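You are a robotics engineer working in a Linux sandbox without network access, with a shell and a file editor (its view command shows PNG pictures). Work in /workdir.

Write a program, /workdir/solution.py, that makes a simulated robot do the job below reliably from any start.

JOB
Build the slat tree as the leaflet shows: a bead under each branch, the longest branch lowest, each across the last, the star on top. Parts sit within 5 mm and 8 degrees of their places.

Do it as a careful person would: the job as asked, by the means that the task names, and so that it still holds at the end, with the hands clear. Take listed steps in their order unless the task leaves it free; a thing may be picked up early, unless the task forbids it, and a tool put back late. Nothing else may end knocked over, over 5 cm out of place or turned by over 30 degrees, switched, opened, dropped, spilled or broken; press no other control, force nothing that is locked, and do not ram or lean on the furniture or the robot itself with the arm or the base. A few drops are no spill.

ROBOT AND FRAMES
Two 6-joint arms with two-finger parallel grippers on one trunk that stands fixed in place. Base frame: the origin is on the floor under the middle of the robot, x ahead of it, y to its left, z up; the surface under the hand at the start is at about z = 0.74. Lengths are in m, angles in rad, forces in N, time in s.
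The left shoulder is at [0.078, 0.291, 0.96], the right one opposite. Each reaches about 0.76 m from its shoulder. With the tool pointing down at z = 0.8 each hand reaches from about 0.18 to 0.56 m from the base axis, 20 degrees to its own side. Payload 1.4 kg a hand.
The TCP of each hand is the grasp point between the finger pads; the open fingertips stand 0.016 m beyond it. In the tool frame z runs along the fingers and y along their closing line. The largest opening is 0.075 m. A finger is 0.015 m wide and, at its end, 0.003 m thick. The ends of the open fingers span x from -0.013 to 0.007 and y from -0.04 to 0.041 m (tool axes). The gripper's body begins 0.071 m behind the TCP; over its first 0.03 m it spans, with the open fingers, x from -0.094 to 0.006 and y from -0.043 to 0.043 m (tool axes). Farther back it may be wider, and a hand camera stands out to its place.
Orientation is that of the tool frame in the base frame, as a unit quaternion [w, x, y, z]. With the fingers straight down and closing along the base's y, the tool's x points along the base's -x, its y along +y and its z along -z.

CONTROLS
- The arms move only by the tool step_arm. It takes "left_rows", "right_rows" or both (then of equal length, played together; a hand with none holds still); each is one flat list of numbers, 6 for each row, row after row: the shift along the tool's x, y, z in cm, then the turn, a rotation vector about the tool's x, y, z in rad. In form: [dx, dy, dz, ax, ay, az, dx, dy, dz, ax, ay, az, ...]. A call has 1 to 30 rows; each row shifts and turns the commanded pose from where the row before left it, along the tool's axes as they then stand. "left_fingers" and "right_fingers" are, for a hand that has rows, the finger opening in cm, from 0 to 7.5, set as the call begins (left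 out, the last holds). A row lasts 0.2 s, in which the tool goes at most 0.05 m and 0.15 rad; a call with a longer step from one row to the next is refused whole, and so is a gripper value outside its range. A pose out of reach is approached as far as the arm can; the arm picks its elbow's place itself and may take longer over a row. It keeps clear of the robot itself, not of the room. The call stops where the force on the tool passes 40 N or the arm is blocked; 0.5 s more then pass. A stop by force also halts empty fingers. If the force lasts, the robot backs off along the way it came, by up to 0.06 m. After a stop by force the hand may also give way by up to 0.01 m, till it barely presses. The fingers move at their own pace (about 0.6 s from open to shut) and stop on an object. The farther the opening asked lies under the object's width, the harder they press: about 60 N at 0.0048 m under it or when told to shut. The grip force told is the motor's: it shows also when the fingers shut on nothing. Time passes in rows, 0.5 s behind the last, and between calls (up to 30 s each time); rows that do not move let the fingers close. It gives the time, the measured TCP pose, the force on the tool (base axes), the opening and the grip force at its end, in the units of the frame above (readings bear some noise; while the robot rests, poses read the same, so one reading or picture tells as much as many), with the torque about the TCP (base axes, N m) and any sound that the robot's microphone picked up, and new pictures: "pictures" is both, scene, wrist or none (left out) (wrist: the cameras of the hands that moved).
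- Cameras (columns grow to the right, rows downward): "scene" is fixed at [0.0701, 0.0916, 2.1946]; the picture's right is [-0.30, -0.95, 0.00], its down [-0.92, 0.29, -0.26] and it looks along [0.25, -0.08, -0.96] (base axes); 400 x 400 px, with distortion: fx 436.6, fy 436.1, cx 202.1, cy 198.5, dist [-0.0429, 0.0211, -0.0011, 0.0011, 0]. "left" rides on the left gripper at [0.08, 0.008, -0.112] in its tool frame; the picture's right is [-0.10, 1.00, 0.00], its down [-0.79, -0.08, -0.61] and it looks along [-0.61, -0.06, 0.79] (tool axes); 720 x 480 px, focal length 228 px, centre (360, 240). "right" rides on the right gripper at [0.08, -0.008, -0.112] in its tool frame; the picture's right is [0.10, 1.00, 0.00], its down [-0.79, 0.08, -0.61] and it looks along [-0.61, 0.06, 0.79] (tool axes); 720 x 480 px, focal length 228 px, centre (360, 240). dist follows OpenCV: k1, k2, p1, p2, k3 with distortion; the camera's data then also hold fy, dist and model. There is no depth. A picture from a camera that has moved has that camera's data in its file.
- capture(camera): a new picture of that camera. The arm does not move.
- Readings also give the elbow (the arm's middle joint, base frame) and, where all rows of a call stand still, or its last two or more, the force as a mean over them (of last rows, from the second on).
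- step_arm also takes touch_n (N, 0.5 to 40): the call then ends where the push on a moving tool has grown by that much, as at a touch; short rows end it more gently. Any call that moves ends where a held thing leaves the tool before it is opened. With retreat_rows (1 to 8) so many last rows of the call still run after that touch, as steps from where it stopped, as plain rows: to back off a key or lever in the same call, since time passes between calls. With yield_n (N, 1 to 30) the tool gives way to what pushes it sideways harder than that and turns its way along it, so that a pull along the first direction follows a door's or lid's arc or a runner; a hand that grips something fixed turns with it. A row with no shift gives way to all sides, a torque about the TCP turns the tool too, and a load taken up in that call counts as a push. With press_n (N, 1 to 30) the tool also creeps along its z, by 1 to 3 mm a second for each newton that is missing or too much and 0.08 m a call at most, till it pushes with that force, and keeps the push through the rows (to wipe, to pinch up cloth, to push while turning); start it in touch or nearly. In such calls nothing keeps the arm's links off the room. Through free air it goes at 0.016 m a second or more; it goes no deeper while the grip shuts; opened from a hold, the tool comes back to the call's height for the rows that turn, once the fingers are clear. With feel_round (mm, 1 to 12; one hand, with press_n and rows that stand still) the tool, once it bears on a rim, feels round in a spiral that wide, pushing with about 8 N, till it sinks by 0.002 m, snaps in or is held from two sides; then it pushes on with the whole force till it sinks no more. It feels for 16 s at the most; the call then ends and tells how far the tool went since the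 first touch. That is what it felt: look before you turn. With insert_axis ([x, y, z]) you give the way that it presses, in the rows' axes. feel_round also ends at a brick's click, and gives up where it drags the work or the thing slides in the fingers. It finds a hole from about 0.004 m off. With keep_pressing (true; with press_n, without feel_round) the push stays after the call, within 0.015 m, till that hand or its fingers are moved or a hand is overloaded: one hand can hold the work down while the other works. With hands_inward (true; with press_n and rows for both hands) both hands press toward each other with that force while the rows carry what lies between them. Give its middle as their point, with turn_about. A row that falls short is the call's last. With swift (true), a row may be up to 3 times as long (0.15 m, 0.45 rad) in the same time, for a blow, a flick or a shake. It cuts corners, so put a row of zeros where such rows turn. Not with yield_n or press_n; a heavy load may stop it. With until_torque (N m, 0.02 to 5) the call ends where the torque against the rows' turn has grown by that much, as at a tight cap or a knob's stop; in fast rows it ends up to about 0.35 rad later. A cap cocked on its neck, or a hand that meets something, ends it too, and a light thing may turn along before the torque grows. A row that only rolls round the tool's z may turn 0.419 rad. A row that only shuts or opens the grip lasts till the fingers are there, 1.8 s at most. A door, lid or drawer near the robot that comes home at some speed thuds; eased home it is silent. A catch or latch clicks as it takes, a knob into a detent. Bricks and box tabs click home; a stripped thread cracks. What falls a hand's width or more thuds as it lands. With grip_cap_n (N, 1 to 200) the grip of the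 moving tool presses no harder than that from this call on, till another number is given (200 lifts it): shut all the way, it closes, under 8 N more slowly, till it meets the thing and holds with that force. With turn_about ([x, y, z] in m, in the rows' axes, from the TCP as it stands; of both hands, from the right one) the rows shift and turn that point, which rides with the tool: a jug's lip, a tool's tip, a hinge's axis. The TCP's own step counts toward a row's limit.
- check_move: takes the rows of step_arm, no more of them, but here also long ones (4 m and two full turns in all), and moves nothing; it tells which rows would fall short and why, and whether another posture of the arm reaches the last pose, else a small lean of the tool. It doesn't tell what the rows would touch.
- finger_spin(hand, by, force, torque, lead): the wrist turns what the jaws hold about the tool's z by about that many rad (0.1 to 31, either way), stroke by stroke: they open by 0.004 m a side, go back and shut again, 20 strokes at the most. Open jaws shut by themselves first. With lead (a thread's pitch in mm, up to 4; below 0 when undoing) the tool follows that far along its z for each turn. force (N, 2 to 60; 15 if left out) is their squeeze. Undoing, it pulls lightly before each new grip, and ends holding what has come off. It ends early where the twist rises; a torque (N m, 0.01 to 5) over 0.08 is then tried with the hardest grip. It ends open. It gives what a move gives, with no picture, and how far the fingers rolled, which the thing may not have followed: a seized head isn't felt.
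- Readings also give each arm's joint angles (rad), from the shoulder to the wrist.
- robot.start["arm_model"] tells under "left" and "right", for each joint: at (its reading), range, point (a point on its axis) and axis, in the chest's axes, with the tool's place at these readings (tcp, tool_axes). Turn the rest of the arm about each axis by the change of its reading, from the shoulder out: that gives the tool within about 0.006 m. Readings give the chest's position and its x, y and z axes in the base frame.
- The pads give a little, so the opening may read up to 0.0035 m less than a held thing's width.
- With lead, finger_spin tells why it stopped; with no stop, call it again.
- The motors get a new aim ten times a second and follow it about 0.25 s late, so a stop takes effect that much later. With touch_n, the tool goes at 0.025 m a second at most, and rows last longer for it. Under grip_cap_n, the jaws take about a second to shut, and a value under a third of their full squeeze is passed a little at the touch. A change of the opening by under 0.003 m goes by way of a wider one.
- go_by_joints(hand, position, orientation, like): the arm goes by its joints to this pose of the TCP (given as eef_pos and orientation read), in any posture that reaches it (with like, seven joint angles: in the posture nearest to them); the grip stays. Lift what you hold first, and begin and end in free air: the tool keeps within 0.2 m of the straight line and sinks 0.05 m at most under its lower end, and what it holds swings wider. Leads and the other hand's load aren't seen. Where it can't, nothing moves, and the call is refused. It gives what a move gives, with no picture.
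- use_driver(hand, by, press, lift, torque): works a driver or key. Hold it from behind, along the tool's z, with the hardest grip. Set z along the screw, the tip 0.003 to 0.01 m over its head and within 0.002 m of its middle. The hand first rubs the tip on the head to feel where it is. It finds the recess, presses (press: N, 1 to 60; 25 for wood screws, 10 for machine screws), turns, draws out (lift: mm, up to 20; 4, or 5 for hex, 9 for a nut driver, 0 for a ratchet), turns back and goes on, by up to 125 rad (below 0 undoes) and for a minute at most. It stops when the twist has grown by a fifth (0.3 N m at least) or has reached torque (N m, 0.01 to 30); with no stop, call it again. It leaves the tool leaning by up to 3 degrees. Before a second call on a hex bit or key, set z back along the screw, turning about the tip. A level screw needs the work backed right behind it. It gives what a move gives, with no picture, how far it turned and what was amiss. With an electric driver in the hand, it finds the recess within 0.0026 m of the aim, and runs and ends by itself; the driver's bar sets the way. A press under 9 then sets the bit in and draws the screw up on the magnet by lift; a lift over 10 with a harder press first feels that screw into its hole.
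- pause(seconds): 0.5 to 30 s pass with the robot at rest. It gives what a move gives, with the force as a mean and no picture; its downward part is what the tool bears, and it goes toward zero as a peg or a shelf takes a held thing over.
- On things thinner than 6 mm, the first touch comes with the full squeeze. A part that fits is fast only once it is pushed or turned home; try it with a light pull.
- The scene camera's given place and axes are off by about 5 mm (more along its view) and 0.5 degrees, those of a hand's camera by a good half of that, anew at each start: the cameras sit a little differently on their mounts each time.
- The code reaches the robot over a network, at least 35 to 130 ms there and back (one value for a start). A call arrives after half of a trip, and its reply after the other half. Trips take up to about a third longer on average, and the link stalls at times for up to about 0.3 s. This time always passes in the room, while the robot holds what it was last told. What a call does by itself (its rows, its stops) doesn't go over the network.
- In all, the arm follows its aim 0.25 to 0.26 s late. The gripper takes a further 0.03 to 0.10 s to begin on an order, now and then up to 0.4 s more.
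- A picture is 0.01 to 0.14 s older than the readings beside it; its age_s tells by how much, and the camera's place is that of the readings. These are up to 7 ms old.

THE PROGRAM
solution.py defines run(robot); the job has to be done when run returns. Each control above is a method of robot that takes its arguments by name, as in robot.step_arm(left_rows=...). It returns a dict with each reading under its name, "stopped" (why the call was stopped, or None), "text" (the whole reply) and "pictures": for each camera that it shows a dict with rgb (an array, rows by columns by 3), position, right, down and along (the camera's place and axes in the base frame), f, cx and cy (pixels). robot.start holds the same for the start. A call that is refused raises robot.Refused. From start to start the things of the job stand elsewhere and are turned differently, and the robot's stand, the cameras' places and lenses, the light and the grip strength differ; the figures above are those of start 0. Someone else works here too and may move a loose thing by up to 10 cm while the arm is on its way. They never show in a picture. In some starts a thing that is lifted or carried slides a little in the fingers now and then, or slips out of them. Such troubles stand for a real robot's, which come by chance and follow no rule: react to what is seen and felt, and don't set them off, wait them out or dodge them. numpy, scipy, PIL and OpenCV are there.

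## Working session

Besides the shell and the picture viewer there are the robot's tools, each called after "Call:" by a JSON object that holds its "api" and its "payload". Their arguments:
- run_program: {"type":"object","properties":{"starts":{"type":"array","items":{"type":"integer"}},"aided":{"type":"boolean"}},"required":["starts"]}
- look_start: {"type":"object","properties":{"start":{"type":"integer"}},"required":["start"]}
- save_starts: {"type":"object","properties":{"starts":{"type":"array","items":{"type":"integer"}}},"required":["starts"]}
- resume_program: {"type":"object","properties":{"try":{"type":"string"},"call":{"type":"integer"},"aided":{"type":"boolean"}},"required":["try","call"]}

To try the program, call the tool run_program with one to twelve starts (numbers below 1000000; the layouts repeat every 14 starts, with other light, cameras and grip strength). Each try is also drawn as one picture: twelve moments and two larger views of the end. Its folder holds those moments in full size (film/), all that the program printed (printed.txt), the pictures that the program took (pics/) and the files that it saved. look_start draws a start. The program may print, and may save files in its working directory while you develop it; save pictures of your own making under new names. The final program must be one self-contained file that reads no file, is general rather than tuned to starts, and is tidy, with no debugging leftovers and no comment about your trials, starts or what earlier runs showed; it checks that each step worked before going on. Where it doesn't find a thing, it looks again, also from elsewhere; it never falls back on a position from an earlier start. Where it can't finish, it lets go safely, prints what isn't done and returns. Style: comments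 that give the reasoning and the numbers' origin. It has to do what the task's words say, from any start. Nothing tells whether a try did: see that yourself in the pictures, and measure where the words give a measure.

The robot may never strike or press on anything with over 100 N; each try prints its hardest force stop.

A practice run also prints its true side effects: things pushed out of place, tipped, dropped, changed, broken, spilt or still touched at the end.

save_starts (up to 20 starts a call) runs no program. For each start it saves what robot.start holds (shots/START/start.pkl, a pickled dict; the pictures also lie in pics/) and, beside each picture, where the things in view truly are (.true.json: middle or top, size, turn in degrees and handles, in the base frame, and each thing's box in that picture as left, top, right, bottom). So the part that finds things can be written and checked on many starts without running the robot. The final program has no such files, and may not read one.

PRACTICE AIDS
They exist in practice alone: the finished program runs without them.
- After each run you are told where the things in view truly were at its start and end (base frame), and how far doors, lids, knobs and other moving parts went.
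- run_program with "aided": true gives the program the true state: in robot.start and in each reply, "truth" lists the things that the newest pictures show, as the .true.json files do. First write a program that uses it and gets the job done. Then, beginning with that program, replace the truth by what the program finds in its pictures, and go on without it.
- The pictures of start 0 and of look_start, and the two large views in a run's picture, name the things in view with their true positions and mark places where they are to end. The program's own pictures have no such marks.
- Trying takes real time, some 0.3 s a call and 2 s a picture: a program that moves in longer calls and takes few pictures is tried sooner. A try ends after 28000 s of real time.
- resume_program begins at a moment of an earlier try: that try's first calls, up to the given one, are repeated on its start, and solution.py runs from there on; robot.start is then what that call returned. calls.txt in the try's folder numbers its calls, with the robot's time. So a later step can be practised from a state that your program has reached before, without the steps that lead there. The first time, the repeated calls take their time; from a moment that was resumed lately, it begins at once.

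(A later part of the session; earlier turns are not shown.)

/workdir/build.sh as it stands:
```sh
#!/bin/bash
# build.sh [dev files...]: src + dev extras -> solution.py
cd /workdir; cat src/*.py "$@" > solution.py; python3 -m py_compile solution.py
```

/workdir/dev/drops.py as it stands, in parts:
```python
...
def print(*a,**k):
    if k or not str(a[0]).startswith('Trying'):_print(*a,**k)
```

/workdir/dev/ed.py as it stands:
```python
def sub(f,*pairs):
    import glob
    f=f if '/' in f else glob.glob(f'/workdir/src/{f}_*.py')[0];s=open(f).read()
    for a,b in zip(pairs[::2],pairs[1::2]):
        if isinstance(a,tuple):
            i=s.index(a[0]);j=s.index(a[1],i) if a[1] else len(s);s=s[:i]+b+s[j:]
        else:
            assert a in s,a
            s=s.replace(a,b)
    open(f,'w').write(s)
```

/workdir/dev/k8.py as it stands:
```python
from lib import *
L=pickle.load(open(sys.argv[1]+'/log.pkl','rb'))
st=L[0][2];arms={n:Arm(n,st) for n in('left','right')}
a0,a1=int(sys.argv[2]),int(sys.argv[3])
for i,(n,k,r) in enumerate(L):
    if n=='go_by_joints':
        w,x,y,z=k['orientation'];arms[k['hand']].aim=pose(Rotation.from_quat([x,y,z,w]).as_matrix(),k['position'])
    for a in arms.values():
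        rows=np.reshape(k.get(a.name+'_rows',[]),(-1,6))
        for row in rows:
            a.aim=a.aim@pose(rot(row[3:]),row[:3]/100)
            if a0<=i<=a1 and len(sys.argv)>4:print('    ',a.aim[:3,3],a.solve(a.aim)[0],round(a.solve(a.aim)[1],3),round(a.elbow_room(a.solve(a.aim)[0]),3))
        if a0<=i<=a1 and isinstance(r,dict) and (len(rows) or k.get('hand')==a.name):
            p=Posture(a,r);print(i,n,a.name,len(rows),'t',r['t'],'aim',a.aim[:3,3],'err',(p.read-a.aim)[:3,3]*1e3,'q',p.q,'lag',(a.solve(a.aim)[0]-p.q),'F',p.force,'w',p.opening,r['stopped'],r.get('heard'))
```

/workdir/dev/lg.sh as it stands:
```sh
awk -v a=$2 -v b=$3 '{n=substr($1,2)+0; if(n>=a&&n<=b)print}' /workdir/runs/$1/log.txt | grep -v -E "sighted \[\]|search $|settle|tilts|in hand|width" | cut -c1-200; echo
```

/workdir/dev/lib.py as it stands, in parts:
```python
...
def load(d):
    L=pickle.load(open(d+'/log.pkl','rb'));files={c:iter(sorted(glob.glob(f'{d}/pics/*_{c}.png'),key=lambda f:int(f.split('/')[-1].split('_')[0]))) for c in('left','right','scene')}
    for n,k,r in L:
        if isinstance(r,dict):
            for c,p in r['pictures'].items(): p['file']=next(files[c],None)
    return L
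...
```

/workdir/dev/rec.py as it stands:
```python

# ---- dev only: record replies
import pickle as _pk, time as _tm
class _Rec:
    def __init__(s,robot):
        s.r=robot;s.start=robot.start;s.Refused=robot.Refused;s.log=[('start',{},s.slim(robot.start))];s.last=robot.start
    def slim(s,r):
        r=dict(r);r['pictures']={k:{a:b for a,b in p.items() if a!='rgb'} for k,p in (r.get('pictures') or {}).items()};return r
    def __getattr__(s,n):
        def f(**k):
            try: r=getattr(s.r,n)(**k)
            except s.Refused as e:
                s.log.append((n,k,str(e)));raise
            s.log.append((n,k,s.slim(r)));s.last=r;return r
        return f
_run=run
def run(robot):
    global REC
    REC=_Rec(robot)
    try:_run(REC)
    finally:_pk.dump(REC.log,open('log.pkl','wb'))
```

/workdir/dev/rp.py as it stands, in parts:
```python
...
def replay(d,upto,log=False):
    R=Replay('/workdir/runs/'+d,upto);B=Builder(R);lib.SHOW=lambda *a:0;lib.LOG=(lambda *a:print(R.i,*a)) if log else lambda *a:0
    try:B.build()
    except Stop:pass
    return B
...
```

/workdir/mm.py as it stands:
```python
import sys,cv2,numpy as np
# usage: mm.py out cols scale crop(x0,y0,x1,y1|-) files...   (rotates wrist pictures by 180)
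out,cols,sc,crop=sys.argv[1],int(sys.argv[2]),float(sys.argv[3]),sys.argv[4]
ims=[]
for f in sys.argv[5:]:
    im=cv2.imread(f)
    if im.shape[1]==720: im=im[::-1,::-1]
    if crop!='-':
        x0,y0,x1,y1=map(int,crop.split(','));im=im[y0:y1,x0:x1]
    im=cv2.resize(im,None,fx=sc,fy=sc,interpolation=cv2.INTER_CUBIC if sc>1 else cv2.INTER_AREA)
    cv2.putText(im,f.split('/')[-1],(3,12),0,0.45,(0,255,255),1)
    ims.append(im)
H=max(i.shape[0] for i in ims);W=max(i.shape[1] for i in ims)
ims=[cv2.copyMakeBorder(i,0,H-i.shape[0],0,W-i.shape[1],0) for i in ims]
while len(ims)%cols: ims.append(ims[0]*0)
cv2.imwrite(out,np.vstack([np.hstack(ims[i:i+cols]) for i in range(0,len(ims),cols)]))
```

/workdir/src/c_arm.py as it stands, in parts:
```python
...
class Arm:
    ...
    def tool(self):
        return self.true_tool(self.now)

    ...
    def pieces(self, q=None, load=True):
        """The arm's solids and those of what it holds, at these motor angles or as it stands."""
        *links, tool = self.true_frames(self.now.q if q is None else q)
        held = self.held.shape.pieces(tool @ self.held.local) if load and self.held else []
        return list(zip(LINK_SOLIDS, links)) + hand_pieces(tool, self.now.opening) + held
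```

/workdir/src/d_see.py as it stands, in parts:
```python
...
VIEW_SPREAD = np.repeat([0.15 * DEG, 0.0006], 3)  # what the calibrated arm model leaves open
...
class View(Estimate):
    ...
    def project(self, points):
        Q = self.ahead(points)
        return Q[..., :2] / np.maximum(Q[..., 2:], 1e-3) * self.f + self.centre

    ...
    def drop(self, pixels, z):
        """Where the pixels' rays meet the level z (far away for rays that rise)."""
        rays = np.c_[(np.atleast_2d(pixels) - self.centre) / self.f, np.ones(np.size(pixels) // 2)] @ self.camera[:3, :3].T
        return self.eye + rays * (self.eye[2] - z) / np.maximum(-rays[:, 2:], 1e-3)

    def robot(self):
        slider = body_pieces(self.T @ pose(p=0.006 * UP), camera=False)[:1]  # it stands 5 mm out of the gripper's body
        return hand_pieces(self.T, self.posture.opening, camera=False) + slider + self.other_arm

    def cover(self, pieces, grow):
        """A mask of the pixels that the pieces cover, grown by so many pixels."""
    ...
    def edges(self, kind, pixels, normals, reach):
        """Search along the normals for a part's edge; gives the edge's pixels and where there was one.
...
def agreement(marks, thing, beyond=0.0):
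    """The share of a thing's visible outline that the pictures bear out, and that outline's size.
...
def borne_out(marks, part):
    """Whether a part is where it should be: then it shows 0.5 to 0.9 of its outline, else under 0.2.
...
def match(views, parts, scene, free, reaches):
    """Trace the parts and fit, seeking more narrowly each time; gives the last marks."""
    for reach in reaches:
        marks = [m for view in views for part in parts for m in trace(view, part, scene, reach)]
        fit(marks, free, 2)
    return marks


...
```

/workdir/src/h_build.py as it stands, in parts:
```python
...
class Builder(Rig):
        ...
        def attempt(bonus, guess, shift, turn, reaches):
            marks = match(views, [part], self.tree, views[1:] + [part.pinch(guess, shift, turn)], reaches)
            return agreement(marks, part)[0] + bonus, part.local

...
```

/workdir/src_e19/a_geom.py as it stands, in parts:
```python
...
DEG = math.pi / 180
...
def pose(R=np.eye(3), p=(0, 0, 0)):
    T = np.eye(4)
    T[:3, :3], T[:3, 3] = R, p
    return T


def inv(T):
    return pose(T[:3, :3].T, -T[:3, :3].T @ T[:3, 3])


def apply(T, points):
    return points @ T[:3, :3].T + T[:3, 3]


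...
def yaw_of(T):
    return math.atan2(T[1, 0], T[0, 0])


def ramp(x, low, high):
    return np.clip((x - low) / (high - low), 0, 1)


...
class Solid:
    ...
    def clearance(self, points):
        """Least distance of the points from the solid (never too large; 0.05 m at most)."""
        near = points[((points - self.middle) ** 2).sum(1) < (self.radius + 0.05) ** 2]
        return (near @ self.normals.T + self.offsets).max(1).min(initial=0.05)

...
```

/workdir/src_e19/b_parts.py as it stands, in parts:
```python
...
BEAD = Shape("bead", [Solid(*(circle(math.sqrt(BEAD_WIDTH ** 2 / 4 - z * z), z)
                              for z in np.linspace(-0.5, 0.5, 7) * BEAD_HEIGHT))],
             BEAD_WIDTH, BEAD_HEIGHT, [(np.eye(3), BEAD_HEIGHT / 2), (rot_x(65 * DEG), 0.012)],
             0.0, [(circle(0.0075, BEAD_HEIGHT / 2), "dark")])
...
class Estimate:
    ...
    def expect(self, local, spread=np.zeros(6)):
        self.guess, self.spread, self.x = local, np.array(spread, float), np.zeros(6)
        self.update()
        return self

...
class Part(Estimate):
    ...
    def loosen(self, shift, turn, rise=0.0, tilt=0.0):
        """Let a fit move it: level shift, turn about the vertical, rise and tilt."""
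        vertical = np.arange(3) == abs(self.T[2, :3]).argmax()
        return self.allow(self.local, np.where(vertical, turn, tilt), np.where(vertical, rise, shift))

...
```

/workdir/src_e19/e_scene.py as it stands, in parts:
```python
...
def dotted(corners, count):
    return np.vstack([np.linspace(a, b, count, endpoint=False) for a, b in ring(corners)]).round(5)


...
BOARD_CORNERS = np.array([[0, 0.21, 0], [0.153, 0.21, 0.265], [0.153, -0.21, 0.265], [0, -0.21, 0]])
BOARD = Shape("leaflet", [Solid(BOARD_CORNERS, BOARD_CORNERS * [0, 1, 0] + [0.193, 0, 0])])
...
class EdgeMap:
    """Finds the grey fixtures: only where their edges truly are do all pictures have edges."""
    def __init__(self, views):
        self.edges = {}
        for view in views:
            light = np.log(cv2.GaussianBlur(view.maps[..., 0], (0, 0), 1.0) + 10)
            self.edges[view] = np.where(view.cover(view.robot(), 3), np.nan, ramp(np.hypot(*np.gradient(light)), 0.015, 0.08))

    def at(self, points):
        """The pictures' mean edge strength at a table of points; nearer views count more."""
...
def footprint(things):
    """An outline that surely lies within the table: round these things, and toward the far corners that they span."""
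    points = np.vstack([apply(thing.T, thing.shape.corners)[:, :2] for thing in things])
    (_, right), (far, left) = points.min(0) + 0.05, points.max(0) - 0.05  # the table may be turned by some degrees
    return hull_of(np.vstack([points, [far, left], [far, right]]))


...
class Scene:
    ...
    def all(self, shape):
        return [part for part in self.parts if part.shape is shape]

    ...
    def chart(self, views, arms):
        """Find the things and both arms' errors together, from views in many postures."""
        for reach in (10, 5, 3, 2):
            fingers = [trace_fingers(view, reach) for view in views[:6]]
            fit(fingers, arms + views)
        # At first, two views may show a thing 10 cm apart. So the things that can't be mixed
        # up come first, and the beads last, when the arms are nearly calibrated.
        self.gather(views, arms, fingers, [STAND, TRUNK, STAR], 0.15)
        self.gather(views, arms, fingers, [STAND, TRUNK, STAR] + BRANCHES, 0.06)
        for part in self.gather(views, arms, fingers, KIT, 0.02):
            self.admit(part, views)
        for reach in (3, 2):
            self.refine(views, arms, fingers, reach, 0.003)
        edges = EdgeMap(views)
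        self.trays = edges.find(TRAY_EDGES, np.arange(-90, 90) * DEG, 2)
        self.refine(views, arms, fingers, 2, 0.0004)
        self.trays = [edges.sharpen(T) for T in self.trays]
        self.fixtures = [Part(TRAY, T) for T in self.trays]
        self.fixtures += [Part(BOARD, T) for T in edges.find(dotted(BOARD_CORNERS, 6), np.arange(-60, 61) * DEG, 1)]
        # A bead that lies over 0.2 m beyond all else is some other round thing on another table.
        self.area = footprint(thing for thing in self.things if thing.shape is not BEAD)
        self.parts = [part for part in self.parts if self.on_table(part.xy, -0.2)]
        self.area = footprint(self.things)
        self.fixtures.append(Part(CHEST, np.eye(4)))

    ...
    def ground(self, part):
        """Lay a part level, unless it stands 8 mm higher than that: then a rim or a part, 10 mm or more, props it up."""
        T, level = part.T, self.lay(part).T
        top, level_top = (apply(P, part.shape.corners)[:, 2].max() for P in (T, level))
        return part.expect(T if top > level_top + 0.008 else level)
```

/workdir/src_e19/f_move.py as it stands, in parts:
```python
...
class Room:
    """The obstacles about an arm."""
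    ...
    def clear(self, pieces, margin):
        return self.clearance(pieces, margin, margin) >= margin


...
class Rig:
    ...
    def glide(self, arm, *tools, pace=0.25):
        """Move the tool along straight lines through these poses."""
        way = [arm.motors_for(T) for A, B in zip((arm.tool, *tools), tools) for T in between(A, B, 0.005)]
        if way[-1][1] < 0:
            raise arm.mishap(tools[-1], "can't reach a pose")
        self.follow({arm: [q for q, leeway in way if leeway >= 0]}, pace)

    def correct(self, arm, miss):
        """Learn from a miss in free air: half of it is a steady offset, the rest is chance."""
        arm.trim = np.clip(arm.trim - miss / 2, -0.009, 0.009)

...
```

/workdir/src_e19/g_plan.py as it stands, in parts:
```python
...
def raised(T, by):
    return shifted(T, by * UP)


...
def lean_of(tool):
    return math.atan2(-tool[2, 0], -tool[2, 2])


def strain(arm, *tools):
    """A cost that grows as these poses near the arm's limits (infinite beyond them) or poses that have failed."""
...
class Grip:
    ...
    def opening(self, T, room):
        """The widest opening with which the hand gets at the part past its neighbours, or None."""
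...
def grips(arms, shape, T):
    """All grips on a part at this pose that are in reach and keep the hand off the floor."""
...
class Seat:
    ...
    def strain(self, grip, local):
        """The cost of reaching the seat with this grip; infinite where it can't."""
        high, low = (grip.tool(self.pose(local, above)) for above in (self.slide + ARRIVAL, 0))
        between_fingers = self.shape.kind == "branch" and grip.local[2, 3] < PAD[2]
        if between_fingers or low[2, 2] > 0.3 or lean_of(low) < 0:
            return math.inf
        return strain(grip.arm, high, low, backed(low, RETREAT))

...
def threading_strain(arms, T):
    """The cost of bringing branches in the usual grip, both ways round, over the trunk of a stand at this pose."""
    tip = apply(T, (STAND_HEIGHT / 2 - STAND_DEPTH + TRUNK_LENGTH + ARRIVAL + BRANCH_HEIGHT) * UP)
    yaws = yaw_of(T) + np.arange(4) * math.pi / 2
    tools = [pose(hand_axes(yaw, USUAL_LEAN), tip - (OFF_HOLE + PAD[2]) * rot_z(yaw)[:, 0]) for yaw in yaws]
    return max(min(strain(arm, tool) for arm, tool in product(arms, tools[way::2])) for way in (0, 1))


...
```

```bash
cd /workdir/dev; awk '{n=substr($1,2)+0; if(n>=33&&n<=47)print}' ../runs/033_start60/log.txt | cut -c1-180; python3 k8.py 033_start60 32 38 2>&1 | cut -c1-260 | tail -12; python3 - <<'E'
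import glob,collections,pickle
C=collections.Counter()
for f in glob.glob('/workdir/runs/033*/log.txt'):
    n=0
    for l in open(f):
        if ' settle ' in l:n+=1
        elif n:C[n]+=1;n=0
print(sorted(C.items()))
L=pickle.load(open('/workdir/runs/033_start60/log.pkl','rb'))
for i in range(30,41):
    print(i,[(t['centre'],t['yaw']) for t in L[i][2].get('truth',[]) if 'trunk' in t['name']],L[i][2]['right_gripper_width'],L[i][2]['right_eef_pos'])
E
```

```text
[33 14s] before trunk 0.96/257 d[0.5 0.  0. ] tilt 90.0/90 yaw 179.6/-90 z0.749
[34 14s] settle [ 0.03 -0.03  0.15] [-7.4  0.2  2.1]
[35 14s] width 0.0002 0.01
[37 15s] MISHAP the right hand missed the trunk
[40 15s] search 
[40 15s] sighted [('trunk', 0.95, array([ 403.06, -336.79,  752.44]))]
[44 15s] tilts [  1.9  749.56   1.91 748.41   1.89 750.06   0.83 752.97   0.81 754.94]
[44 15s] examined trunk 0.84/554 d[-0.6  1.3  5. ] tilt 90.0/90 yaw 178.8/-91 z0.749
[44 15s] admitted trunk True 3 [ 405.42 -336.74  753.97] [-1.  0.  0.]
[44 15s] take trunk right -15.0 0.9701
[47 15s] before trunk 0.92/253 d[-3.8  0.1  4.9] tilt 90.0/90 yaw 178.8/-91 z0.749
[47 15s] MISHAP the trunk is no longer where it was
Traceback (most recent call last):
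  File "/workdir/dev/k8.py", line 2, in <module>
    L=pickle.load(open(sys.argv[1]+'/log.pkl','rb'))
                  ~~~~^^^^^^^^^^^^^^^^^^^^^^^^^^^^^
FileNotFoundError: [Errno 2] No such file or directory: '033_start60/log.pkl'
[(1, 127), (2, 87), (3, 40), (4, 15), (5, 10)]
30 [([0.408, -0.308, 0.749], -90.0)] 0.0745 [0.4309, 0.0002, 0.8677]
31 [([0.408, -0.308, 0.749], -90.0)] 0.0323 [0.4315, 0.0004, 0.8683]
32 [([0.408, -0.308, 0.749], -90.0)] 0.0323 [0.412, -0.31, 0.8033]
33 [([0.408, -0.308, 0.749], -90.0)] 0.0323 [0.412, -0.31, 0.8032]
34 [([0.406, -0.338, 0.749], -91.0)] 0.0323 [0.4064, -0.3097, 0.7622]
35 [([0.406, -0.338, 0.749], -91.0)] 0.0002 [0.4061, -0.3098, 0.7618]
36 [([0.406, -0.338, 0.749], -91.0)] 0.032 [0.4068, -0.31, 0.7618]
37 [([0.406, -0.338, 0.749], -91.0)] 0.032 [0.4116, -0.3089, 0.8032]
38 [([0.406, -0.338, 0.749], -91.0)] 0.032 [0.3564, -0.3019, 0.9186]
39 [([0.406, -0.338, 0.749], -91.0)] 0.0748 [0.3569, -0.3015, 0.9186]
40 [([0.406, -0.338, 0.749], -91.0)] 0.0748 [0.3569, -0.3015, 0.9186]
```

```bash
cd /workdir; python3 mm.py v1.png 2 0.8 - runs/033_start60/show_0033_before.jpg runs/033_start60/show_0047_before.jpg; python3 mm.py v2.png 1 0.8 - runs/033_start60/show_0044_examined.jpg; python3 - <<'E'
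import cv2,numpy as np
a,b=cv2.imread('/workdir/v1.png'),cv2.imread('/workdir/v2.png');cv2.imwrite('/workdir/v1.png',np.vstack([a,cv2.resize(b,a.shape[1::-1])]))
E
```

```text
(no output)
```

View /workdir/v1.png

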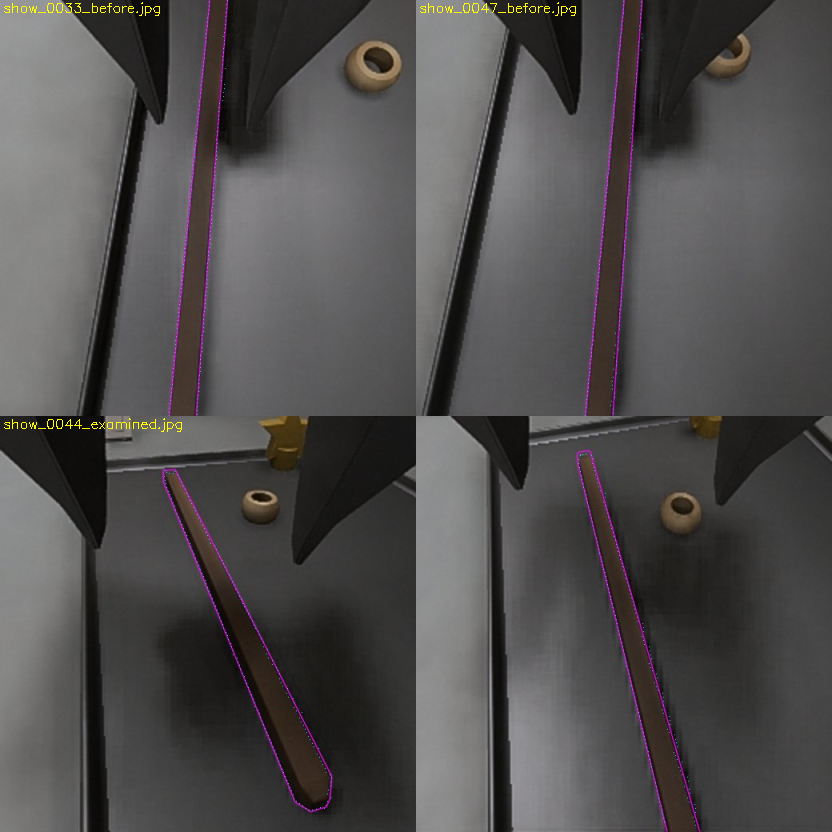

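```bash
cd /workdir/dev; cat > e22.py <<'E'
from ed import sub
sub('e',
('        results, T = [], part.T\n        for rise in','    def refine'),
'''        def attempt(rise):
            part.expect(pose(T[:3, :3], views[0].drop(views[0].project(T[:3, 3]), T[2, 3] + rise)[0]))
            free = [view.expect(np.eye(4), VIEW_SPREAD) for view in views[1:]]
            marks = match(views, [part], self.things, free + [part.loosen(0.005, 0.15, 0.005, 0.15)], (8, 5, 3, 2, 2))
            return agreement(marks, part)[0] + borne_out(marks, part)

        T = part.T
        attempt(max((0, -0.007, 0.007, 0.014, 0.021), key=attempt))
        return self.ground(part)

''',
'''                self.parts.append(part)''','''                self.parts.append(self.ground(part))''')
sub('f',
'''                self.correct(arm, miss)
            self.glide(arm, tool)
''','''                self.correct(arm, miss)
            # Where corrections overshoot to and fro, coming from above again gives friction one known way.
            self.glide(arm, raised(tool, 0.008 * (left < 3 and not bears)), tool)
''')
E
python3 e22.py; cd ..; ./build.sh dev/dbg.py dev/rec.py
```

```text
(no output)
```

Call:
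{"api": "run_program", "payload": {"starts": [54,61,36,12], "aided": true}}

```text
start 54: the program ran to its end; ended at 1272 s after 461 calls; force stops 0; side effects: none; picture: runs/035_start54/film.png
truly, at the start (base frame, m): log slice stand middle [0.548, 0.033, 0.758], turned -61.0 degrees; square tree trunk middle [0.517, -0.315, 0.749], turned -83.0 degrees; tree bead middle [0.605, -0.376, 0.752], turned 1.0 degrees; tree branch middle [0.495, 0.285, 0.75], turned -90.0 degrees; tree bead middle [0.478, -0.178, 0.748], turned -127.0 degrees; tree branch middle [0.607, 0.325, 0.75], turned -90.0 degrees; tree bead middle [0.391, -0.392, 0.752], turned 174.0 degrees; tree branch middle [0.375, 0.268, 0.75], turned -94.0 degrees; tree bead middle [0.387, -0.103, 0.748], turned 92.0 degrees; tree branch middle [0.388, 0.118, 0.746], turned 157.0 degrees; tree bead middle [0.496, -0.09, 0.748], turned -27.0 degrees; tree branch middle [0.432, 0.008, 0.746], turned -86.0 degrees; tree bead middle [0.387, -0.18, 0.748], turned 28.0 degrees; tree branch middle [0.379, 0.486, 0.746], turned 144.0 degrees; tree bead middle [0.669, -0.101, 0.748], turned 13.0 degrees; tree branch middle [0.551, 0.22, 0.75], turned 169.0 degrees
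truly, at the end (base frame, m): log slice stand middle [0.551, 0.036, 0.758], turned -58.0 degrees; square tree trunk middle [0.551, 0.036, 0.866], turned -58.0 degrees; tree bead middle [0.605, -0.376, 0.752], turned 1.0 degrees; tree branch middle [0.495, 0.285, 0.75], turned -90.0 degrees; tree bead middle [0.478, -0.178, 0.748], turned -127.0 degrees; tree branch middle [0.607, 0.325, 0.75], turned -90.0 degrees; tree bead middle [0.391, -0.392, 0.752], turned 174.0 degrees; tree branch middle [0.375, 0.268, 0.75], turned -94.0 degrees; tree bead middle [0.387, -0.103, 0.748], turned 92.0 degrees; tree branch middle [0.356, 0.086, 0.746], turned -160.0 degrees; tree bead middle [0.552, 0.036, 0.784], turned -20.0 degrees; tree branch middle [0.432, 0.008, 0.746], turned -86.0 degrees; tree bead middle [0.387, -0.18, 0.748], turned 28.0 degrees; tree branch middle [0.379, 0.486, 0.746], turned 144.0 degrees; tree bead middle [0.669, -0.101, 0.748], turned 13.0 degrees; tree branch middle [0.551, 0.22, 0.75], turned 169.0 degrees
Trying again: the trunk did not go on
Trying again: no hand gets at the 180 mm branch
Trying again: no hand gets at the 180 mm branch
Trying again: no hand gets at the 180 mm branch
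Trying again: no hand gets at the 180 mm branch
Trying again: no hand gets at the 180 mm branch
Trying again: no 180 mm branch is to be seen
Trying again: no hand gets at the 180 mm branch
Trying again: no hand gets at the 180 mm branch
Trying again: no hand gets at the 180 mm branch
Trying again: no hand gets at the 180 mm branch
Trying again: no hand gets at the 180 mm branch
Trying again: no hand gets at the 180 mm branch
Trying again: no hand gets at the 180 mm branch
Trying again: no 180 mm branch is to be seen
Trying again: no hand gets at the 180 mm branch
Trying again: no hand gets at the 180 mm branch
Trying again: no hand gets at the 180 mm branch
Not mounted: 180 mm branch, bead, 158 mm branch, bead, 136 mm branch, bead, 114 mm branch, bead, 92 mm branch, bead, 70 mm branch, bead, 48 mm branch, star

start 61: the program ran to its end; ended at 1260 s after 628 calls; force stops 0; side effects: none; picture: runs/035_start61/film.png
truly, at the start (base frame, m): log slice stand middle [0.41, 0.001, 0.758], turned -7.0 degrees; square tree trunk middle [0.494, -0.148, 0.749], turned -90.0 degrees; tree bead middle [0.685, 0.133, 0.748], turned -42.0 degrees; tree branch middle [0.488, 0.354, 0.75], turned -93.0 degrees; tree bead middle [0.686, -0.335, 0.748], turned 131.0 degrees; tree branch middle [0.748, 0.389, 0.746], turned -67.0 degrees; tree bead middle [0.418, -0.319, 0.752], turned 104.0 degrees; tree branch middle [0.395, 0.366, 0.75], turned -146.0 degrees; tree bead middle [0.69, -0.009, 0.748], turned -66.0 degrees; tree branch middle [0.608, 0.361, 0.75], turned -78.0 degrees; tree bead middle [0.627, -0.24, 0.752], turned 131.0 degrees; tree branch middle [0.619, 0.07, 0.746], turned -173.0 degrees; tree bead middle [0.559, -0.29, 0.752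], turned -29.0 degrees; tree branch middle [0.424, 0.56, 0.746], turned 126.0 degrees; tree bead middle [0.606, 0.004, 0.748], turned 51.0 degrees; tree branch middle [0.338, 0.155, 0.746], turned 66.0 degrees
truly, at the end (base frame, m): log slice stand middle [0.41, 0.001, 0.758], turned -6.0 degrees; tree bead middle [0.41, 0.001, 0.867], turned -90.0 degrees; tree branch middle [0.41, 0.001, 0.798], turned 174.0 degrees; tree bead middle [0.409, 0.001, 0.923], turned 156.0 degrees; tree branch middle [0.41, 0.001, 0.826], turned -96.0 degrees; tree bead middle [0.409, 0.0, 0.839], turned 84.0 degrees; tree branch middle [0.409, 0.001, 0.853], turned 174.0 degrees; tree bead middle [0.409, 0.001, 0.951], turned -112.0 degrees; tree branch middle [0.409, 0.001, 0.881], turned -96.0 degrees; tree bead middle [0.41, 0.001, 0.895], turned 179.0 degrees; tree branch middle [0.409, 0.001, 0.909], turned 174.0 degrees; tree bead middle [0.409, 0.001, 0.812], turned 60.0 degrees; tree branch middle [0.409, 0.001, 0.937], turned 84.0 degrees; tree bead middle [0.41, 0.001, 0.784], turned 23.0 degrees; tree branch middle [0.41, 0.001, 0.965], turned -6.0 degrees; tree top star middle [0.409, 0.001, 1.002], turned 174.0 degrees
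Trying again: the bead is no longer where it was
Trying again: the left hand can't reach a pose
The tree is built.

start 36: the program ran to its end; ended at 1253 s after 635 calls; force stops 0; side effects: none; picture: runs/035_start36/film.png
truly, at the start (base frame, m): log slice stand middle [0.461, -0.004, 0.758], turned -13.0 degrees; square tree trunk middle [0.495, -0.15, 0.749], turned -90.0 degrees; tree bead middle [0.346, -0.02, 0.748], turned 2.0 degrees; tree branch middle [0.669, 0.055, 0.746], turned 85.0 degrees; tree bead middle [0.502, -0.41, 0.748], turned -98.0 degrees; tree branch middle [0.607, 0.425, 0.75], turned -90.0 degrees; tree bead middle [0.35, -0.433, 0.748], turned 77.0 degrees; tree branch middle [0.345, 0.137, 0.746], turned -99.0 degrees; tree bead middle [0.738, -0.226, 0.748], turned 68.0 degrees; tree branch middle [0.581, 0.608, 0.746], turned -12.0 degrees; tree bead middle [0.482, -0.197, 0.752], turned 57.0 degrees; tree branch middle [0.601, 0.201, 0.746], turned -106.0 degrees; tree bead middle [0.313, -0.17, 0.748], turned 52.0 degrees; tree branch middle [0.318, 0.445, 0.746], turned -74.0 degrees; tree bead middle [0.599, -0.041, 0.748], turned -106.0 degrees; tree branch middle [0.498, 0.195, 0.746], turned 72.0 degrees
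truly, at the end (base frame, m): log slice stand middle [0.462, -0.003, 0.758], turned -11.0 degrees; tree bead middle [0.462, -0.003, 0.867], turned -75.0 degrees; tree branch middle [0.462, -0.003, 0.798], turned 79.0 degrees; tree bead middle [0.462, -0.003, 0.839], turned 28.0 degrees; tree branch middle [0.462, -0.003, 0.826], turned 169.0 degrees; tree bead middle [0.462, -0.003, 0.895], turned -153.0 degrees; tree branch middle [0.462, -0.003, 0.853], turned -102.0 degrees; tree bead middle [0.462, -0.003, 0.951], turned 130.0 degrees; tree branch middle [0.462, -0.003, 0.881], turned -10.0 degrees; tree bead middle [0.463, -0.003, 0.812], turned 120.0 degrees; tree branch middle [0.462, -0.003, 0.909], turned -101.0 degrees; tree bead middle [0.462, -0.003, 0.923], turned 12.0 degrees; tree branch middle [0.462, -0.003, 0.937], turned 169.0 degrees; tree bead middle [0.462, -0.003, 0.784], turned -139.0 degrees; tree branch middle [0.463, -0.003, 0.965], turned 79.0 degrees; tree top star middle [0.463, -0.004, 1.002], turned 79.0 degrees
The tree is built.

start 12: the program ran to its end; ended at 1156 s after 601 calls; force stops 0; side effects: none; picture: runs/035_start12/film.png
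truly, at the start (base frame, m): log slice stand middle [0.548, 0.033, 0.758], turned -61.0 degrees; square tree trunk middle [0.517, -0.315, 0.749], turned -83.0 degrees; tree bead middle [0.605, -0.376, 0.752], turned 1.0 degrees; tree branch middle [0.495, 0.285, 0.75], turned -90.0 degrees; tree bead middle [0.478, -0.178, 0.748], turned -127.0 degrees; tree branch middle [0.607, 0.325, 0.75], turned -90.0 degrees; tree bead middle [0.391, -0.392, 0.752], turned 174.0 degrees; tree branch middle [0.375, 0.268, 0.75], turned -94.0 degrees; tree bead middle [0.387, -0.103, 0.748], turned 92.0 degrees; tree branch middle [0.388, 0.118, 0.746], turned 157.0 degrees; tree bead middle [0.496, -0.09, 0.748], turned -27.0 degrees; tree branch middle [0.432, 0.008, 0.746], turned -86.0 degrees; tree bead middle [0.387, -0.18, 0.748], turned 28.0 degrees; tree branch middle [0.379, 0.486, 0.746], turned 144.0 degrees; tree bead middle [0.669, -0.101, 0.748], turned 13.0 degrees; tree branch middle [0.551, 0.22, 0.75], turned 169.0 degrees
truly, at the end (base frame, m): log slice stand middle [0.546, 0.034, 0.758], turned -62.0 degrees; tree bead middle [0.546, 0.034, 0.867], turned 38.0 degrees; tree branch middle [0.546, 0.034, 0.798], turned -62.0 degrees; tree bead middle [0.546, 0.034, 0.895], turned -83.0 degrees; tree branch middle [0.546, 0.034, 0.826], turned -152.0 degrees; tree bead middle [0.546, 0.034, 0.951], turned -173.0 degrees; tree branch middle [0.546, 0.034, 0.853], turned -62.0 degrees; tree bead middle [0.546, 0.034, 0.812], turned 121.0 degrees; tree branch middle [0.546, 0.034, 0.881], turned -152.0 degrees; tree bead middle [0.546, 0.034, 0.784], turned -22.0 degrees; tree branch middle [0.546, 0.034, 0.909], turned -62.0 degrees; tree bead middle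 [0.546, 0.034, 0.839], turned 53.0 degrees; tree branch middle [0.546, 0.034, 0.937], turned -152.0 degrees; tree bead middle [0.546, 0.034, 0.923], turned 25.0 degrees; tree branch middle [0.546, 0.034, 0.965], turned 118.0 degrees; tree top star middle [0.546, 0.035, 1.002], turned 118.0 degrees
Trying again: the 158 mm branch did not go on
The tree is built.
```

```bash
cd /workdir/dev; bash lg.sh 035_start54 0 125 | cut -c1-215 | grep -v " tree \|held"; bash lg.sh 035_start54 70 105 | grep " tree " | tail -8; cat > t45.py <<'E'
from rp import *
B=replay('035_start54',int(sys.argv[1]))
for a in B.arms:print(a.name,a.errors['zero']/DEG,a.shift*1e3)
print(len(B.tree),B.tree[0].T,threading_strain(B.arms,B.tree[0].T))
seat=B.seat();p=B.scene.all(seat.shape)[0];G=grips(B.arms,p.shape,p.T);print(len(G),p.T[:3,3])
room=B.room(p)
o=sorted(((seat.strain(g,l),k,j) for k,g in enumerate(G) for j,l in enumerate(seat.locals)))
for c,k,j in o[:25]:
    g,l=G[k],seat.locals[j]
    if c<1e9:print(round(c,2),g.arm.name,round(lean_of(g.tool(seat.pose(l)))/DEG),inv(g.local)[:3,3],round(g.cost,2),seat.drop(g,l,room),g.opening(p.T,room))
E
```

```text
[27 18s] stand stand 0.25/15 d[-1.6  2.3  0. ] tilt 0.0/0 yaw 120.7/-61 z0.758
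[29 19s] stand stand 0.44/11 d[-1.4  1.5  0. ] tilt 0.0/0 yaw 120.7/-61 z0.758
[32 19s] stand stand 0.62/19 d[0.8 0.6 0. ] tilt 0.0/0 yaw 121.4/-61 z0.758
[32 19s] take trunk right 0.0 2.1953
[35 19s] before trunk 0.96/226 d[-0.2 -0.1  0.5] tilt 90.0/90 yaw 6.6/-83 z0.749
[39 19s] mount trunk 1.3831
[44 20s] off 0.02 [-4.07 -0.43 -0.47] [-0.68  0.38 -0.25] [1.8 0.4 2.8]
[46 20s] off 0.007 [-2.11 -0.98 -0.36] [-0.53  0.27  0.15] [-2.1 -1.4  2.2]
[48 20s] off 0.007 [-0.33  1.2   1.89] [0.06 0.22 0.07] [-1.4 -0.8  2.3]
[50 20s] off -0.012 [-0.26  0.63 10.54] [-0.12  0.58  0.07] [-3.7 -1.9  5.8]
[51 20s] MISHAP the trunk did not go on
[56 20s] stand stand 0.07/15 d[-3.   0.2  0. ] tilt 0.0/0 yaw 32.4/-61 z0.758
[58 21s] stand stand 0.15/11 d[-2.4 -0.1  0. ] tilt 0.0/0 yaw 34.4/-61 z0.758
[60 21s] stand stand 0.43/11 d[-1.8  1.7  0. ] tilt 0.0/0 yaw 30.4/-61 z0.758
[60 21s] mount trunk 1.6568
[64 21s] off 0.02 [-6.01 -1.78 -0.84] [-1.39  1.4  -0.17] [ 0.3 -0.3  2.9]
[66 21s] off 0.007 [-2.16 -0.5  -2.83] [-0.34  0.52 -0.06] [-2.  -0.7  3.9]
[68 21s] off 0.007 [-0.66  0.51 -0.02] [-0.17  0.39 -0.08] [-2.2 -0.5 -2.1]
[70 21s] off -0.012 [ 1.03 -0.43  5.66] [ 0.35 -0.16 -0.12] [-2.1  0.   5.4]
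[74 22s] down -0.004 [1.11 0.79 7.39] [1.6 1.2 3.5] miss [ 0.03 -0.02] lean [ 0.07 -0.05]
[75 22s] off -0.028 [ 0.68 -0.12  4.34] [ 0.37 -0.57 -0.58] [0.  0.9 3.4]
[78 22s] STANDS 2 [-4.04 -2.47]
[78 25s] take bead right 52.0 2.0858
[82 25s] before bead 0.78/61 d[3.4 0.7 0.2] tilt 0.0/0 yaw 117.0/-27 z0.748
[88 28s] put bead 1.7355
[96 31s] take bead left 58.0 1.1166
[103 31s] before bead 0.96/30 d[ 0.1 -1.1  0.6] tilt 0.0/0 yaw 98.4/-14 z0.784
[107 31s] mount bead 0.3324
[113 32s] off 0.02 [-0.97  0.15  0.48] [ 0.01  0.36 -0.09] [-4.7  3.4 -1.1]
[115 32s] off 0.007 [ 1.39 -3.06  0.49] [ 0.01  0.06 -0.26] [-1.1  0.1  3. ]
[117 32s] off 0.007 [-0.76  2.69 -2.57] [0.14 0.37 0.12] [ 7.4 -4.7  1.5]
[119 32s] off 0.007 [-1.8   1.08  3.27] [-0.56 -0.27  0.03] [-4.8  3.5 -1.5]
[121 32s] off 0.007 [ 1.46 -1.03  0.61] [-0.24 -0.56  0.29] [-7.9  4.4 -2.4]
[123 32s] off -0.012 [ 1.28 -1.32 -1.07] [-0.43 -0.51  0.4 ] [ 0.9 -0.1  3. ]

[70 21s] tree stand 0.79/192 d[-0.   0.9 -0. ] tilt 0.0/0 yaw 32.4/-61 z0.758 | trunk 0.91/278 d[ 0.8 -0.3 -0.9] tilt 0.4/0 yaw 32.3/-57 z0.889
[74 22s] tree stand 0.79/192 d[-0.3 -0.4  0.1] tilt 0.0/0 yaw 32.4/-58 z0.758 | trunk 0.89/267 d[-0.6  0.1 -0.3] tilt 0.7/1 yaw 32.1/-58 z0.871
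[75 22s] tree stand 0.79/192 d[-0.2 -0.4  0. ] tilt 0.0/0 yaw 32.4/-58 z0.758 | trunk 0.90/269 d[ 0.3 -0.3 -0.1] tilt 0.7/1 yaw 31.8/-58 z0.871
[78 22s] tree stand 0.69/267 d[-1.7  0.   0.9] tilt 0.1/0 yaw 32.4/-58 z0.758 | trunk 0.91/345 d[-0.7 -0.6  0. ] tilt 1.1/1 yaw 32.4/-58 z0.867
```

```bash
cd /workdir/dev; bash lg.sh 035_start54 125 175 | cut -c1-215 | grep -v " tree \|held" | head -30; N=$(grep -m1 "no hand gets" ../runs/035_start54/log.txt | sed 's/\[\([0-9]*\).*/\1/'); python3 t45.py $((N-1))
```

```text
[126 32s] down 0.1694 [-0.68 -0.81 -0.71] [ 0.3 -0.7  3.6] miss [-1.07 -0.03] lean [-1.32 -0.03]
[128 32s] down 0.1418 [ 0.44 -0.24  0.1 ] [-1.   0.1  3. ] miss [-1.32  1.08] lean [-1.91  1.56]
[130 32s] down 0.1142 [ 1.38 -0.79 -1.38] [ 0.4 -0.1  2.5] miss [-0.89  0.49] lean [-1.55  0.86]
[132 32s] down 0.0866 [ 2.14 -1.44 -0.22] [-2.1  1.8  2. ] miss [-0.44  0.14] lean [-0.96  0.3 ]
[134 32s] down 0.059 [ 1.31 -1.52  0.05] [0.2 0.2 3.2] miss [-0.37  0.71] lean [-1.08  2.09]
[137 33s] STANDS 3 [-0.42  0.3 ]
[137 34s] MISHAP no hand gets at the 180 mm branch
[154 36s] sighted [('180 mm branch', 0.9, array([496.79, 289.1 , 751.15]))]
[154 37s] examined branch 0.91/18 d[1.3 2.5 0. ] tilt 0.0/0 yaw 89.8/-90 z0.75
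[154 37s] admitted 180 mm branch True 1 [496.33 287.54 750.  ] [0. 0. 1.]
[154 41s] clear 114 mm branch
[157 41s] before branch 0.89/170 d[ 0.6 -0.7 -0.1] tilt 0.0/0 yaw 157.5/157 z0.746
[161 41s] put 114 mm branch 0.1221
[166 46s] MISHAP no hand gets at the 180 mm branch

Trying again: the trunk did not go on
left [-0.766  0.588 -0.246 -2.178 -2.736  0.64 ] [-8.39   3.03  -0.206]
right [-0.483  0.357  0.045  0.612 -1.783  2.561] [ 3.625 -3.293 -1.986]
3 [[ 0.847 -0.532  0.002  0.548]
 [ 0.532  0.847 -0.001  0.036]
 [-0.001  0.001  1.     0.76 ]
 [ 0.     0.     0.     1.   ]] 0.24815382137257372
110 [0.496 0.284 0.75 ]
0.14 left 53 [0.036 0.    0.01 ] 1.89 inf None
0.15 left 48 [ 0.057 -0.     0.011] 1.9 inf None
0.17 left 43 [0.08  0.    0.011] 2.04 inf None
0.21 left 48 [ 0.035 -0.     0.011] 1.13 inf None
0.21 left 48 [-0.035  0.     0.011] 1.9 inf None
0.24 left 43 [-0.057  0.     0.011] 1.91 inf None
0.24 left 43 [ 0.057 -0.     0.011] 1.33 inf None
0.32 left 37 [0.079 0.    0.012] 1.52 inf None
0.32 left 37 [-0.079  0.     0.012] 1.91 inf None
0.41 left 43 [-0.035  0.     0.011] 1.16 inf None
0.41 left 43 [0.035 0.    0.011] 0.93 inf None
0.74 left 37 [-0.056  0.     0.012] 1.31 inf None
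0.74 left 37 [0.056 0.    0.012] 1.13 inf None
```

```bash
cd /workdir/dev; cat > t46.py <<'E'
from rp import *
of=EdgeMap.find
def find(s,points,yaws,count):
    r=of(s,points,yaws,count+2)
    print('   ',[(np.round(T[:2,3],3).tolist(),round(yaw_of(T)/DEG),round(float(s.at(apply(T,points)[None]).mean()),2)) for T in r])
    return r[:count]
EdgeMap.find=find
for d in sys.argv[1:]:
    print(d);B=replay(d,24)
E
python3 t46.py 035_start54 035_start12 033_start52 033_start53 033_start55 033_start56 033_start57 > /tmp/o1 & python3 t46.py 033_start58 033_start59 033_start60 033_start61 033_start62 033_start63 035_start36 025_start51 > /tmp/o2; wait; cat /tmp/o1 /tmp/o2; python3 - <<'E'
import json
for s in (1006,1020-14):
    t=json.load(open(f'/workdir/shots/{s}/pics/000_scene.true.json'));print(str(t)[:300]);break
E
```

```text
035_start54
    [([0.494, 0.283], -1, 0.74), ([0.527, -0.41], 6, 0.73), ([0.443, 0.019], 0, 0.45), ([0.422, 0.568], -90, 0.39)]
    [([0.296, 0.412], 0, 0.47), ([0.749, -0.02], -10, 0.45), ([0.296, 0.151], 0, 0.43)]
035_start12
    [([0.494, 0.283], -1, 0.75), ([0.527, -0.41], 6, 0.72), ([0.443, 0.019], 0, 0.45), ([0.866, -0.038], 83, 0.4)]
    [([0.74, -0.017], -8, 0.64), ([0.296, -0.056], 0, 0.44), ([0.296, 0.205], 0, 0.46)]
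033_start52
    [([0.545, -0.293], 1, 0.75), ([0.557, 0.4], 2, 0.76), ([0.491, 0.136], 0, 0.47), ([0.491, 0.661], 0, 0.44)]
    [([0.791, 0.019], 6, 0.69), ([0.344, 0.376], 0, 0.44), ([0.344, -0.002], 0, 0.43)]
033_start53
    [([0.395, 0.187], 1, 0.75), ([0.395, -0.443], 1, 0.73), ([0.848, 0.622], -90, 0.46), ([0.323, -0.098], -90, 0.42)]
    [([0.665, -0.167], 9, 0.69), ([0.194, -0.074], 0, 0.45), ([0.197, 0.256], 0, 0.4)]
033_start55
    [([0.443, -0.245], 1, 0.72), ([0.44, 0.4], 1, 0.71), ([0.392, 0.139], 0, 0.43), ([0.845, 0.097], -2, 0.39)]
    [([0.698, 0.076], -2, 0.7), ([0.245, 0.235], 0, 0.42), ([0.245, -0.065], 0, 0.39)]
033_start56
    [([0.44, -0.353], 3, 0.72), ([0.377, 0.331], 4, 0.68), ([0.506, -0.086], 2, 0.41), ([0.785, -0.026], 83, 0.4)]
    [([0.662, -0.005], -7, 0.64), ([0.194, 0.358], 0, 0.42), ([0.626, -0.263], -9, 0.41)]
033_start57
    [([0.464, -0.236], 1, 0.72), ([0.446, 0.385], -1, 0.7), ([0.551, 0.046], 87, 0.47), ([0.392, 0.646], 0, 0.35)]
    [([0.671, -0.002], -3, 0.69), ([0.245, 0.217], 0, 0.43), ([0.245, 0.568], 0, 0.39)]
033_start58
    [([0.344, 0.235], 1, 0.71), ([0.347, -0.395], 1, 0.72), ([0.566, 0.652], 0, 0.42), ([0.299, -0.032], 0, 0.38)]
    [([0.56, -0.071], -4, 0.71), ([0.146, 0.451], 0, 0.37), ([0.188, 0.157], 23, 0.35)]
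033_start59
    [([0.5, -0.41], 4, 0.79), ([0.431, 0.301], 5, 0.79), ([0.395, -0.155], 0, 0.43), ([0.833, -0.026], -82, 0.41)]
    [([0.71, -0.032], 9, 0.69), ([0.245, 0.463], 0, 0.49), ([0.245, 0.148], 0, 0.44)]
033_start60
    [([0.395, 0.235], 1, 0.74), ([0.407, -0.404], -1, 0.72), ([0.617, 0.652], 0, 0.45), ([0.344, -0.032], 0, 0.44)]
    [([0.644, -0.113], -1, 0.7), ([0.197, -0.032], 0, 0.43), ([0.194, 0.325], 0, 0.4)]
033_start61
    [([0.491, -0.242], -1, 0.71), ([0.488, 0.355], -3, 0.72), ([0.443, 0.022], 0, 0.44), ([0.869, 0.031], 87, 0.38)]
    [([0.74, 0.037], -5, 0.68), ([0.296, -0.005], 0, 0.43), ([0.293, 0.487], 0, 0.39)]
033_start62
    [([0.389, 0.352], 4, 0.73), ([0.383, -0.311], -2, 0.76), ([0.473, 0.091], 2, 0.42), ([0.749, 0.127], -90, 0.39)]
    [([0.62, 0.067], 0, 0.65), ([0.194, 0.394], 0, 0.41), ([0.194, -0.086], 0, 0.37)]
033_start63
    [([0.446, -0.344], 1, 0.76), ([0.437, 0.307], -2, 0.75), ([0.377, -0.062], -89, 0.41), ([0.374, 0.592], 89, 0.36)]
    [([0.689, -0.041], 17, 0.64), ([0.245, -0.02], 0, 0.44), ([0.242, 0.463], 1, 0.44)]
035_start36
    [([0.494, 0.385], 1, 0.75), ([0.494, -0.245], 1, 0.73), ([0.443, 0.121], 0, 0.48), ([0.866, 0.049], 86, 0.4)]
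    [([0.74, 0.049], -4, 0.69), ([0.296, 0.214], 0, 0.43), ([0.296, -0.05], 0, 0.41)]
025_start51
    [([0.395, 0.334], -1, 0.72), ([0.413, -0.296], -1, 0.71), ([0.449, -0.032], -1, 0.44), ([0.746, 0.082], -2, 0.4)]
    [([0.599, 0.064], -3, 0.61), ([0.584, -0.197], -4, 0.43), ([0.236, 0.418], 1, 0.42)]
{'time_s': 0.0, 'things': [{'name': 'log slice stand', 'centre': [0.548, 0.033, 0.758], 'size': [0.124, 0.124, 0.036], 'yaw': -61.0, 'tilt': 0, 'foot_top_z': [0.74, 0.776], 'box': [163, 196, 205, 222]}, {'name': 'square tree trunk', 'centre': [0.517, -0.315, 0.749], 'size': [0.01, 0.01, 0.237], 'yaw
```

```bash
cd /workdir/dev; cat > e23.py <<'E'
from ed import sub
sub('e',
'''            self.edges[view] = np.where(view.cover(view.robot(), 3), np.nan, ramp(np.hypot(*np.gradient(light)), 0.015, 0.08))
''','''            blind = view.cover(view.robot(), 3) | (cv2.erode(view.maps[..., 0], np.ones((7, 7))) > 240)  # or overexposed
            self.edges[view] = np.where(blind, np.nan, ramp(np.hypot(*np.gradient(light)), 0.015, 0.08))
''',
('        self.fixtures += [Part(BOARD, T)','        self.parts = [part for'),
'''        sure = [thing for thing in self.things if thing.shape is not BEAD]
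        boards = [Part(BOARD, T) for T in edges.find(dotted(BOARD_CORNERS, 6), np.arange(-60, 61) * DEG, 6)]
        board = [part for part in boards if Room(sure).clear(part.pieces(), -0.005)][:1]  # it can't cut through other things
        self.fixtures += board
        # A bead that lies over 0.2 m beyond all else is some other round thing on another table.
        self.area = footprint(sure + board)
''')
E
python3 e23.py; cat > t46.py <<'E'
from rp import *
of=EdgeMap.find
def find(s,points,yaws,count):
    r=of(s,points,yaws,count+(count==2))
    print('   ',[(np.round(T[:2,3],3).tolist(),round(yaw_of(T)/DEG),round(float(s.at(apply(T,points)[None]).mean()),2)) for T in r[:3]])
    return r[:count]
EdgeMap.find=find
for d in sys.argv[1:]:
    print(d);B=replay(d,24);b=B.scene.fixtures[2];print('   ->',b.shape.kind,b.xy,Room([t for t in B.scene.things if t is not b]).clearance(b.pieces(),0.05,-1),[T[:2,3] for T in B.scene.trays])
E
python3 t46.py 035_start54 035_start12 033_start52 033_start53  > /tmp/o1 & python3 t46.py  033_start63 025_start41 025_start51 024_start33 > /tmp/o2; wait; cat /tmp/o1 /tmp/o2
```

```text
035_start54
    [([0.494, 0.283], -1, 0.74), ([0.527, -0.41], 6, 0.73), ([0.443, 0.019], 0, 0.47)]
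    [([0.749, -0.02], -10, 0.54), ([0.296, 0.412], 0, 0.47), ([0.296, 0.151], 0, 0.44)]
   -> leaflet [ 0.749 -0.02 ] 0.037233123724917244 [array([0.495, 0.285]), array([ 0.526, -0.41 ])]
035_start12
    [([0.494, 0.283], -1, 0.75), ([0.527, -0.41], 6, 0.72), ([0.443, 0.019], 0, 0.45)]
    [([0.74, -0.017], -8, 0.64), ([0.296, -0.056], 0, 0.44), ([0.296, 0.205], 0, 0.46)]
   -> leaflet [ 0.74  -0.017] 0.03590934844786434 [array([0.495, 0.284]), array([ 0.528, -0.408])]
033_start52
    [([0.545, -0.293], 1, 0.75), ([0.557, 0.4], 2, 0.76), ([0.491, 0.136], 0, 0.47)]
    [([0.791, 0.019], 6, 0.69), ([0.344, 0.376], 0, 0.44), ([0.344, -0.002], 0, 0.43)]
   -> leaflet [0.791 0.019] 0.05 [array([ 0.544, -0.294]), array([0.558, 0.399])]
033_start53
    [([0.395, 0.187], 1, 0.75), ([0.395, -0.443], 1, 0.73), ([0.848, 0.622], -90, 0.46)]
    [([0.665, -0.167], 9, 0.69), ([0.194, -0.074], 0, 0.45), ([0.197, 0.256], 0, 0.4)]
   -> leaflet [ 0.665 -0.167] 0.05 [array([0.395, 0.186]), array([ 0.394, -0.444])]
033_start63
    [([0.446, -0.344], 1, 0.76), ([0.437, 0.307], -2, 0.75), ([0.377, -0.062], -89, 0.41)]
    [([0.689, -0.041], 17, 0.64), ([0.242, 0.463], 1, 0.44), ([0.245, -0.02], 0, 0.44)]
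   -> leaflet [ 0.689 -0.041] 0.02704948915932593 [array([ 0.446, -0.345]), array([0.439, 0.306])]
025_start41
    [([0.443, -0.245], 1, 0.71), ([0.437, 0.4], 1, 0.7), ([0.392, 0.136], 0, 0.44)]
    [([0.698, 0.076], -2, 0.65), ([0.245, 0.253], 0, 0.44), ([0.245, -0.182], 0, 0.37)]
   -> leaflet [0.698 0.076] 0.04031435426600991 [array([ 0.444, -0.246]), array([0.439, 0.401])]
025_start51
    [([0.395, 0.334], -1, 0.72), ([0.413, -0.296], -1, 0.71), ([0.449, -0.032], -1, 0.45)]
    [([0.599, 0.064], -3, 0.61), ([0.584, -0.197], -4, 0.43), ([0.236, 0.418], 1, 0.42)]
   -> leaflet [0.599 0.064] 0.014957187650129856 [array([0.395, 0.334]), array([ 0.414, -0.295])]
024_start33
    [([0.488, 0.352], -3, 0.78), ([0.494, -0.242], -1, 0.75), ([0.443, 0.091], 0, 0.46)]
    [([0.74, 0.037], -5, 0.72), ([0.296, 0.211], 0, 0.48), ([0.296, -0.104], 0, 0.45)]
   -> leaflet [0.74  0.037] 0.03031023445317526 [array([0.488, 0.352]), array([ 0.493, -0.244])]
```

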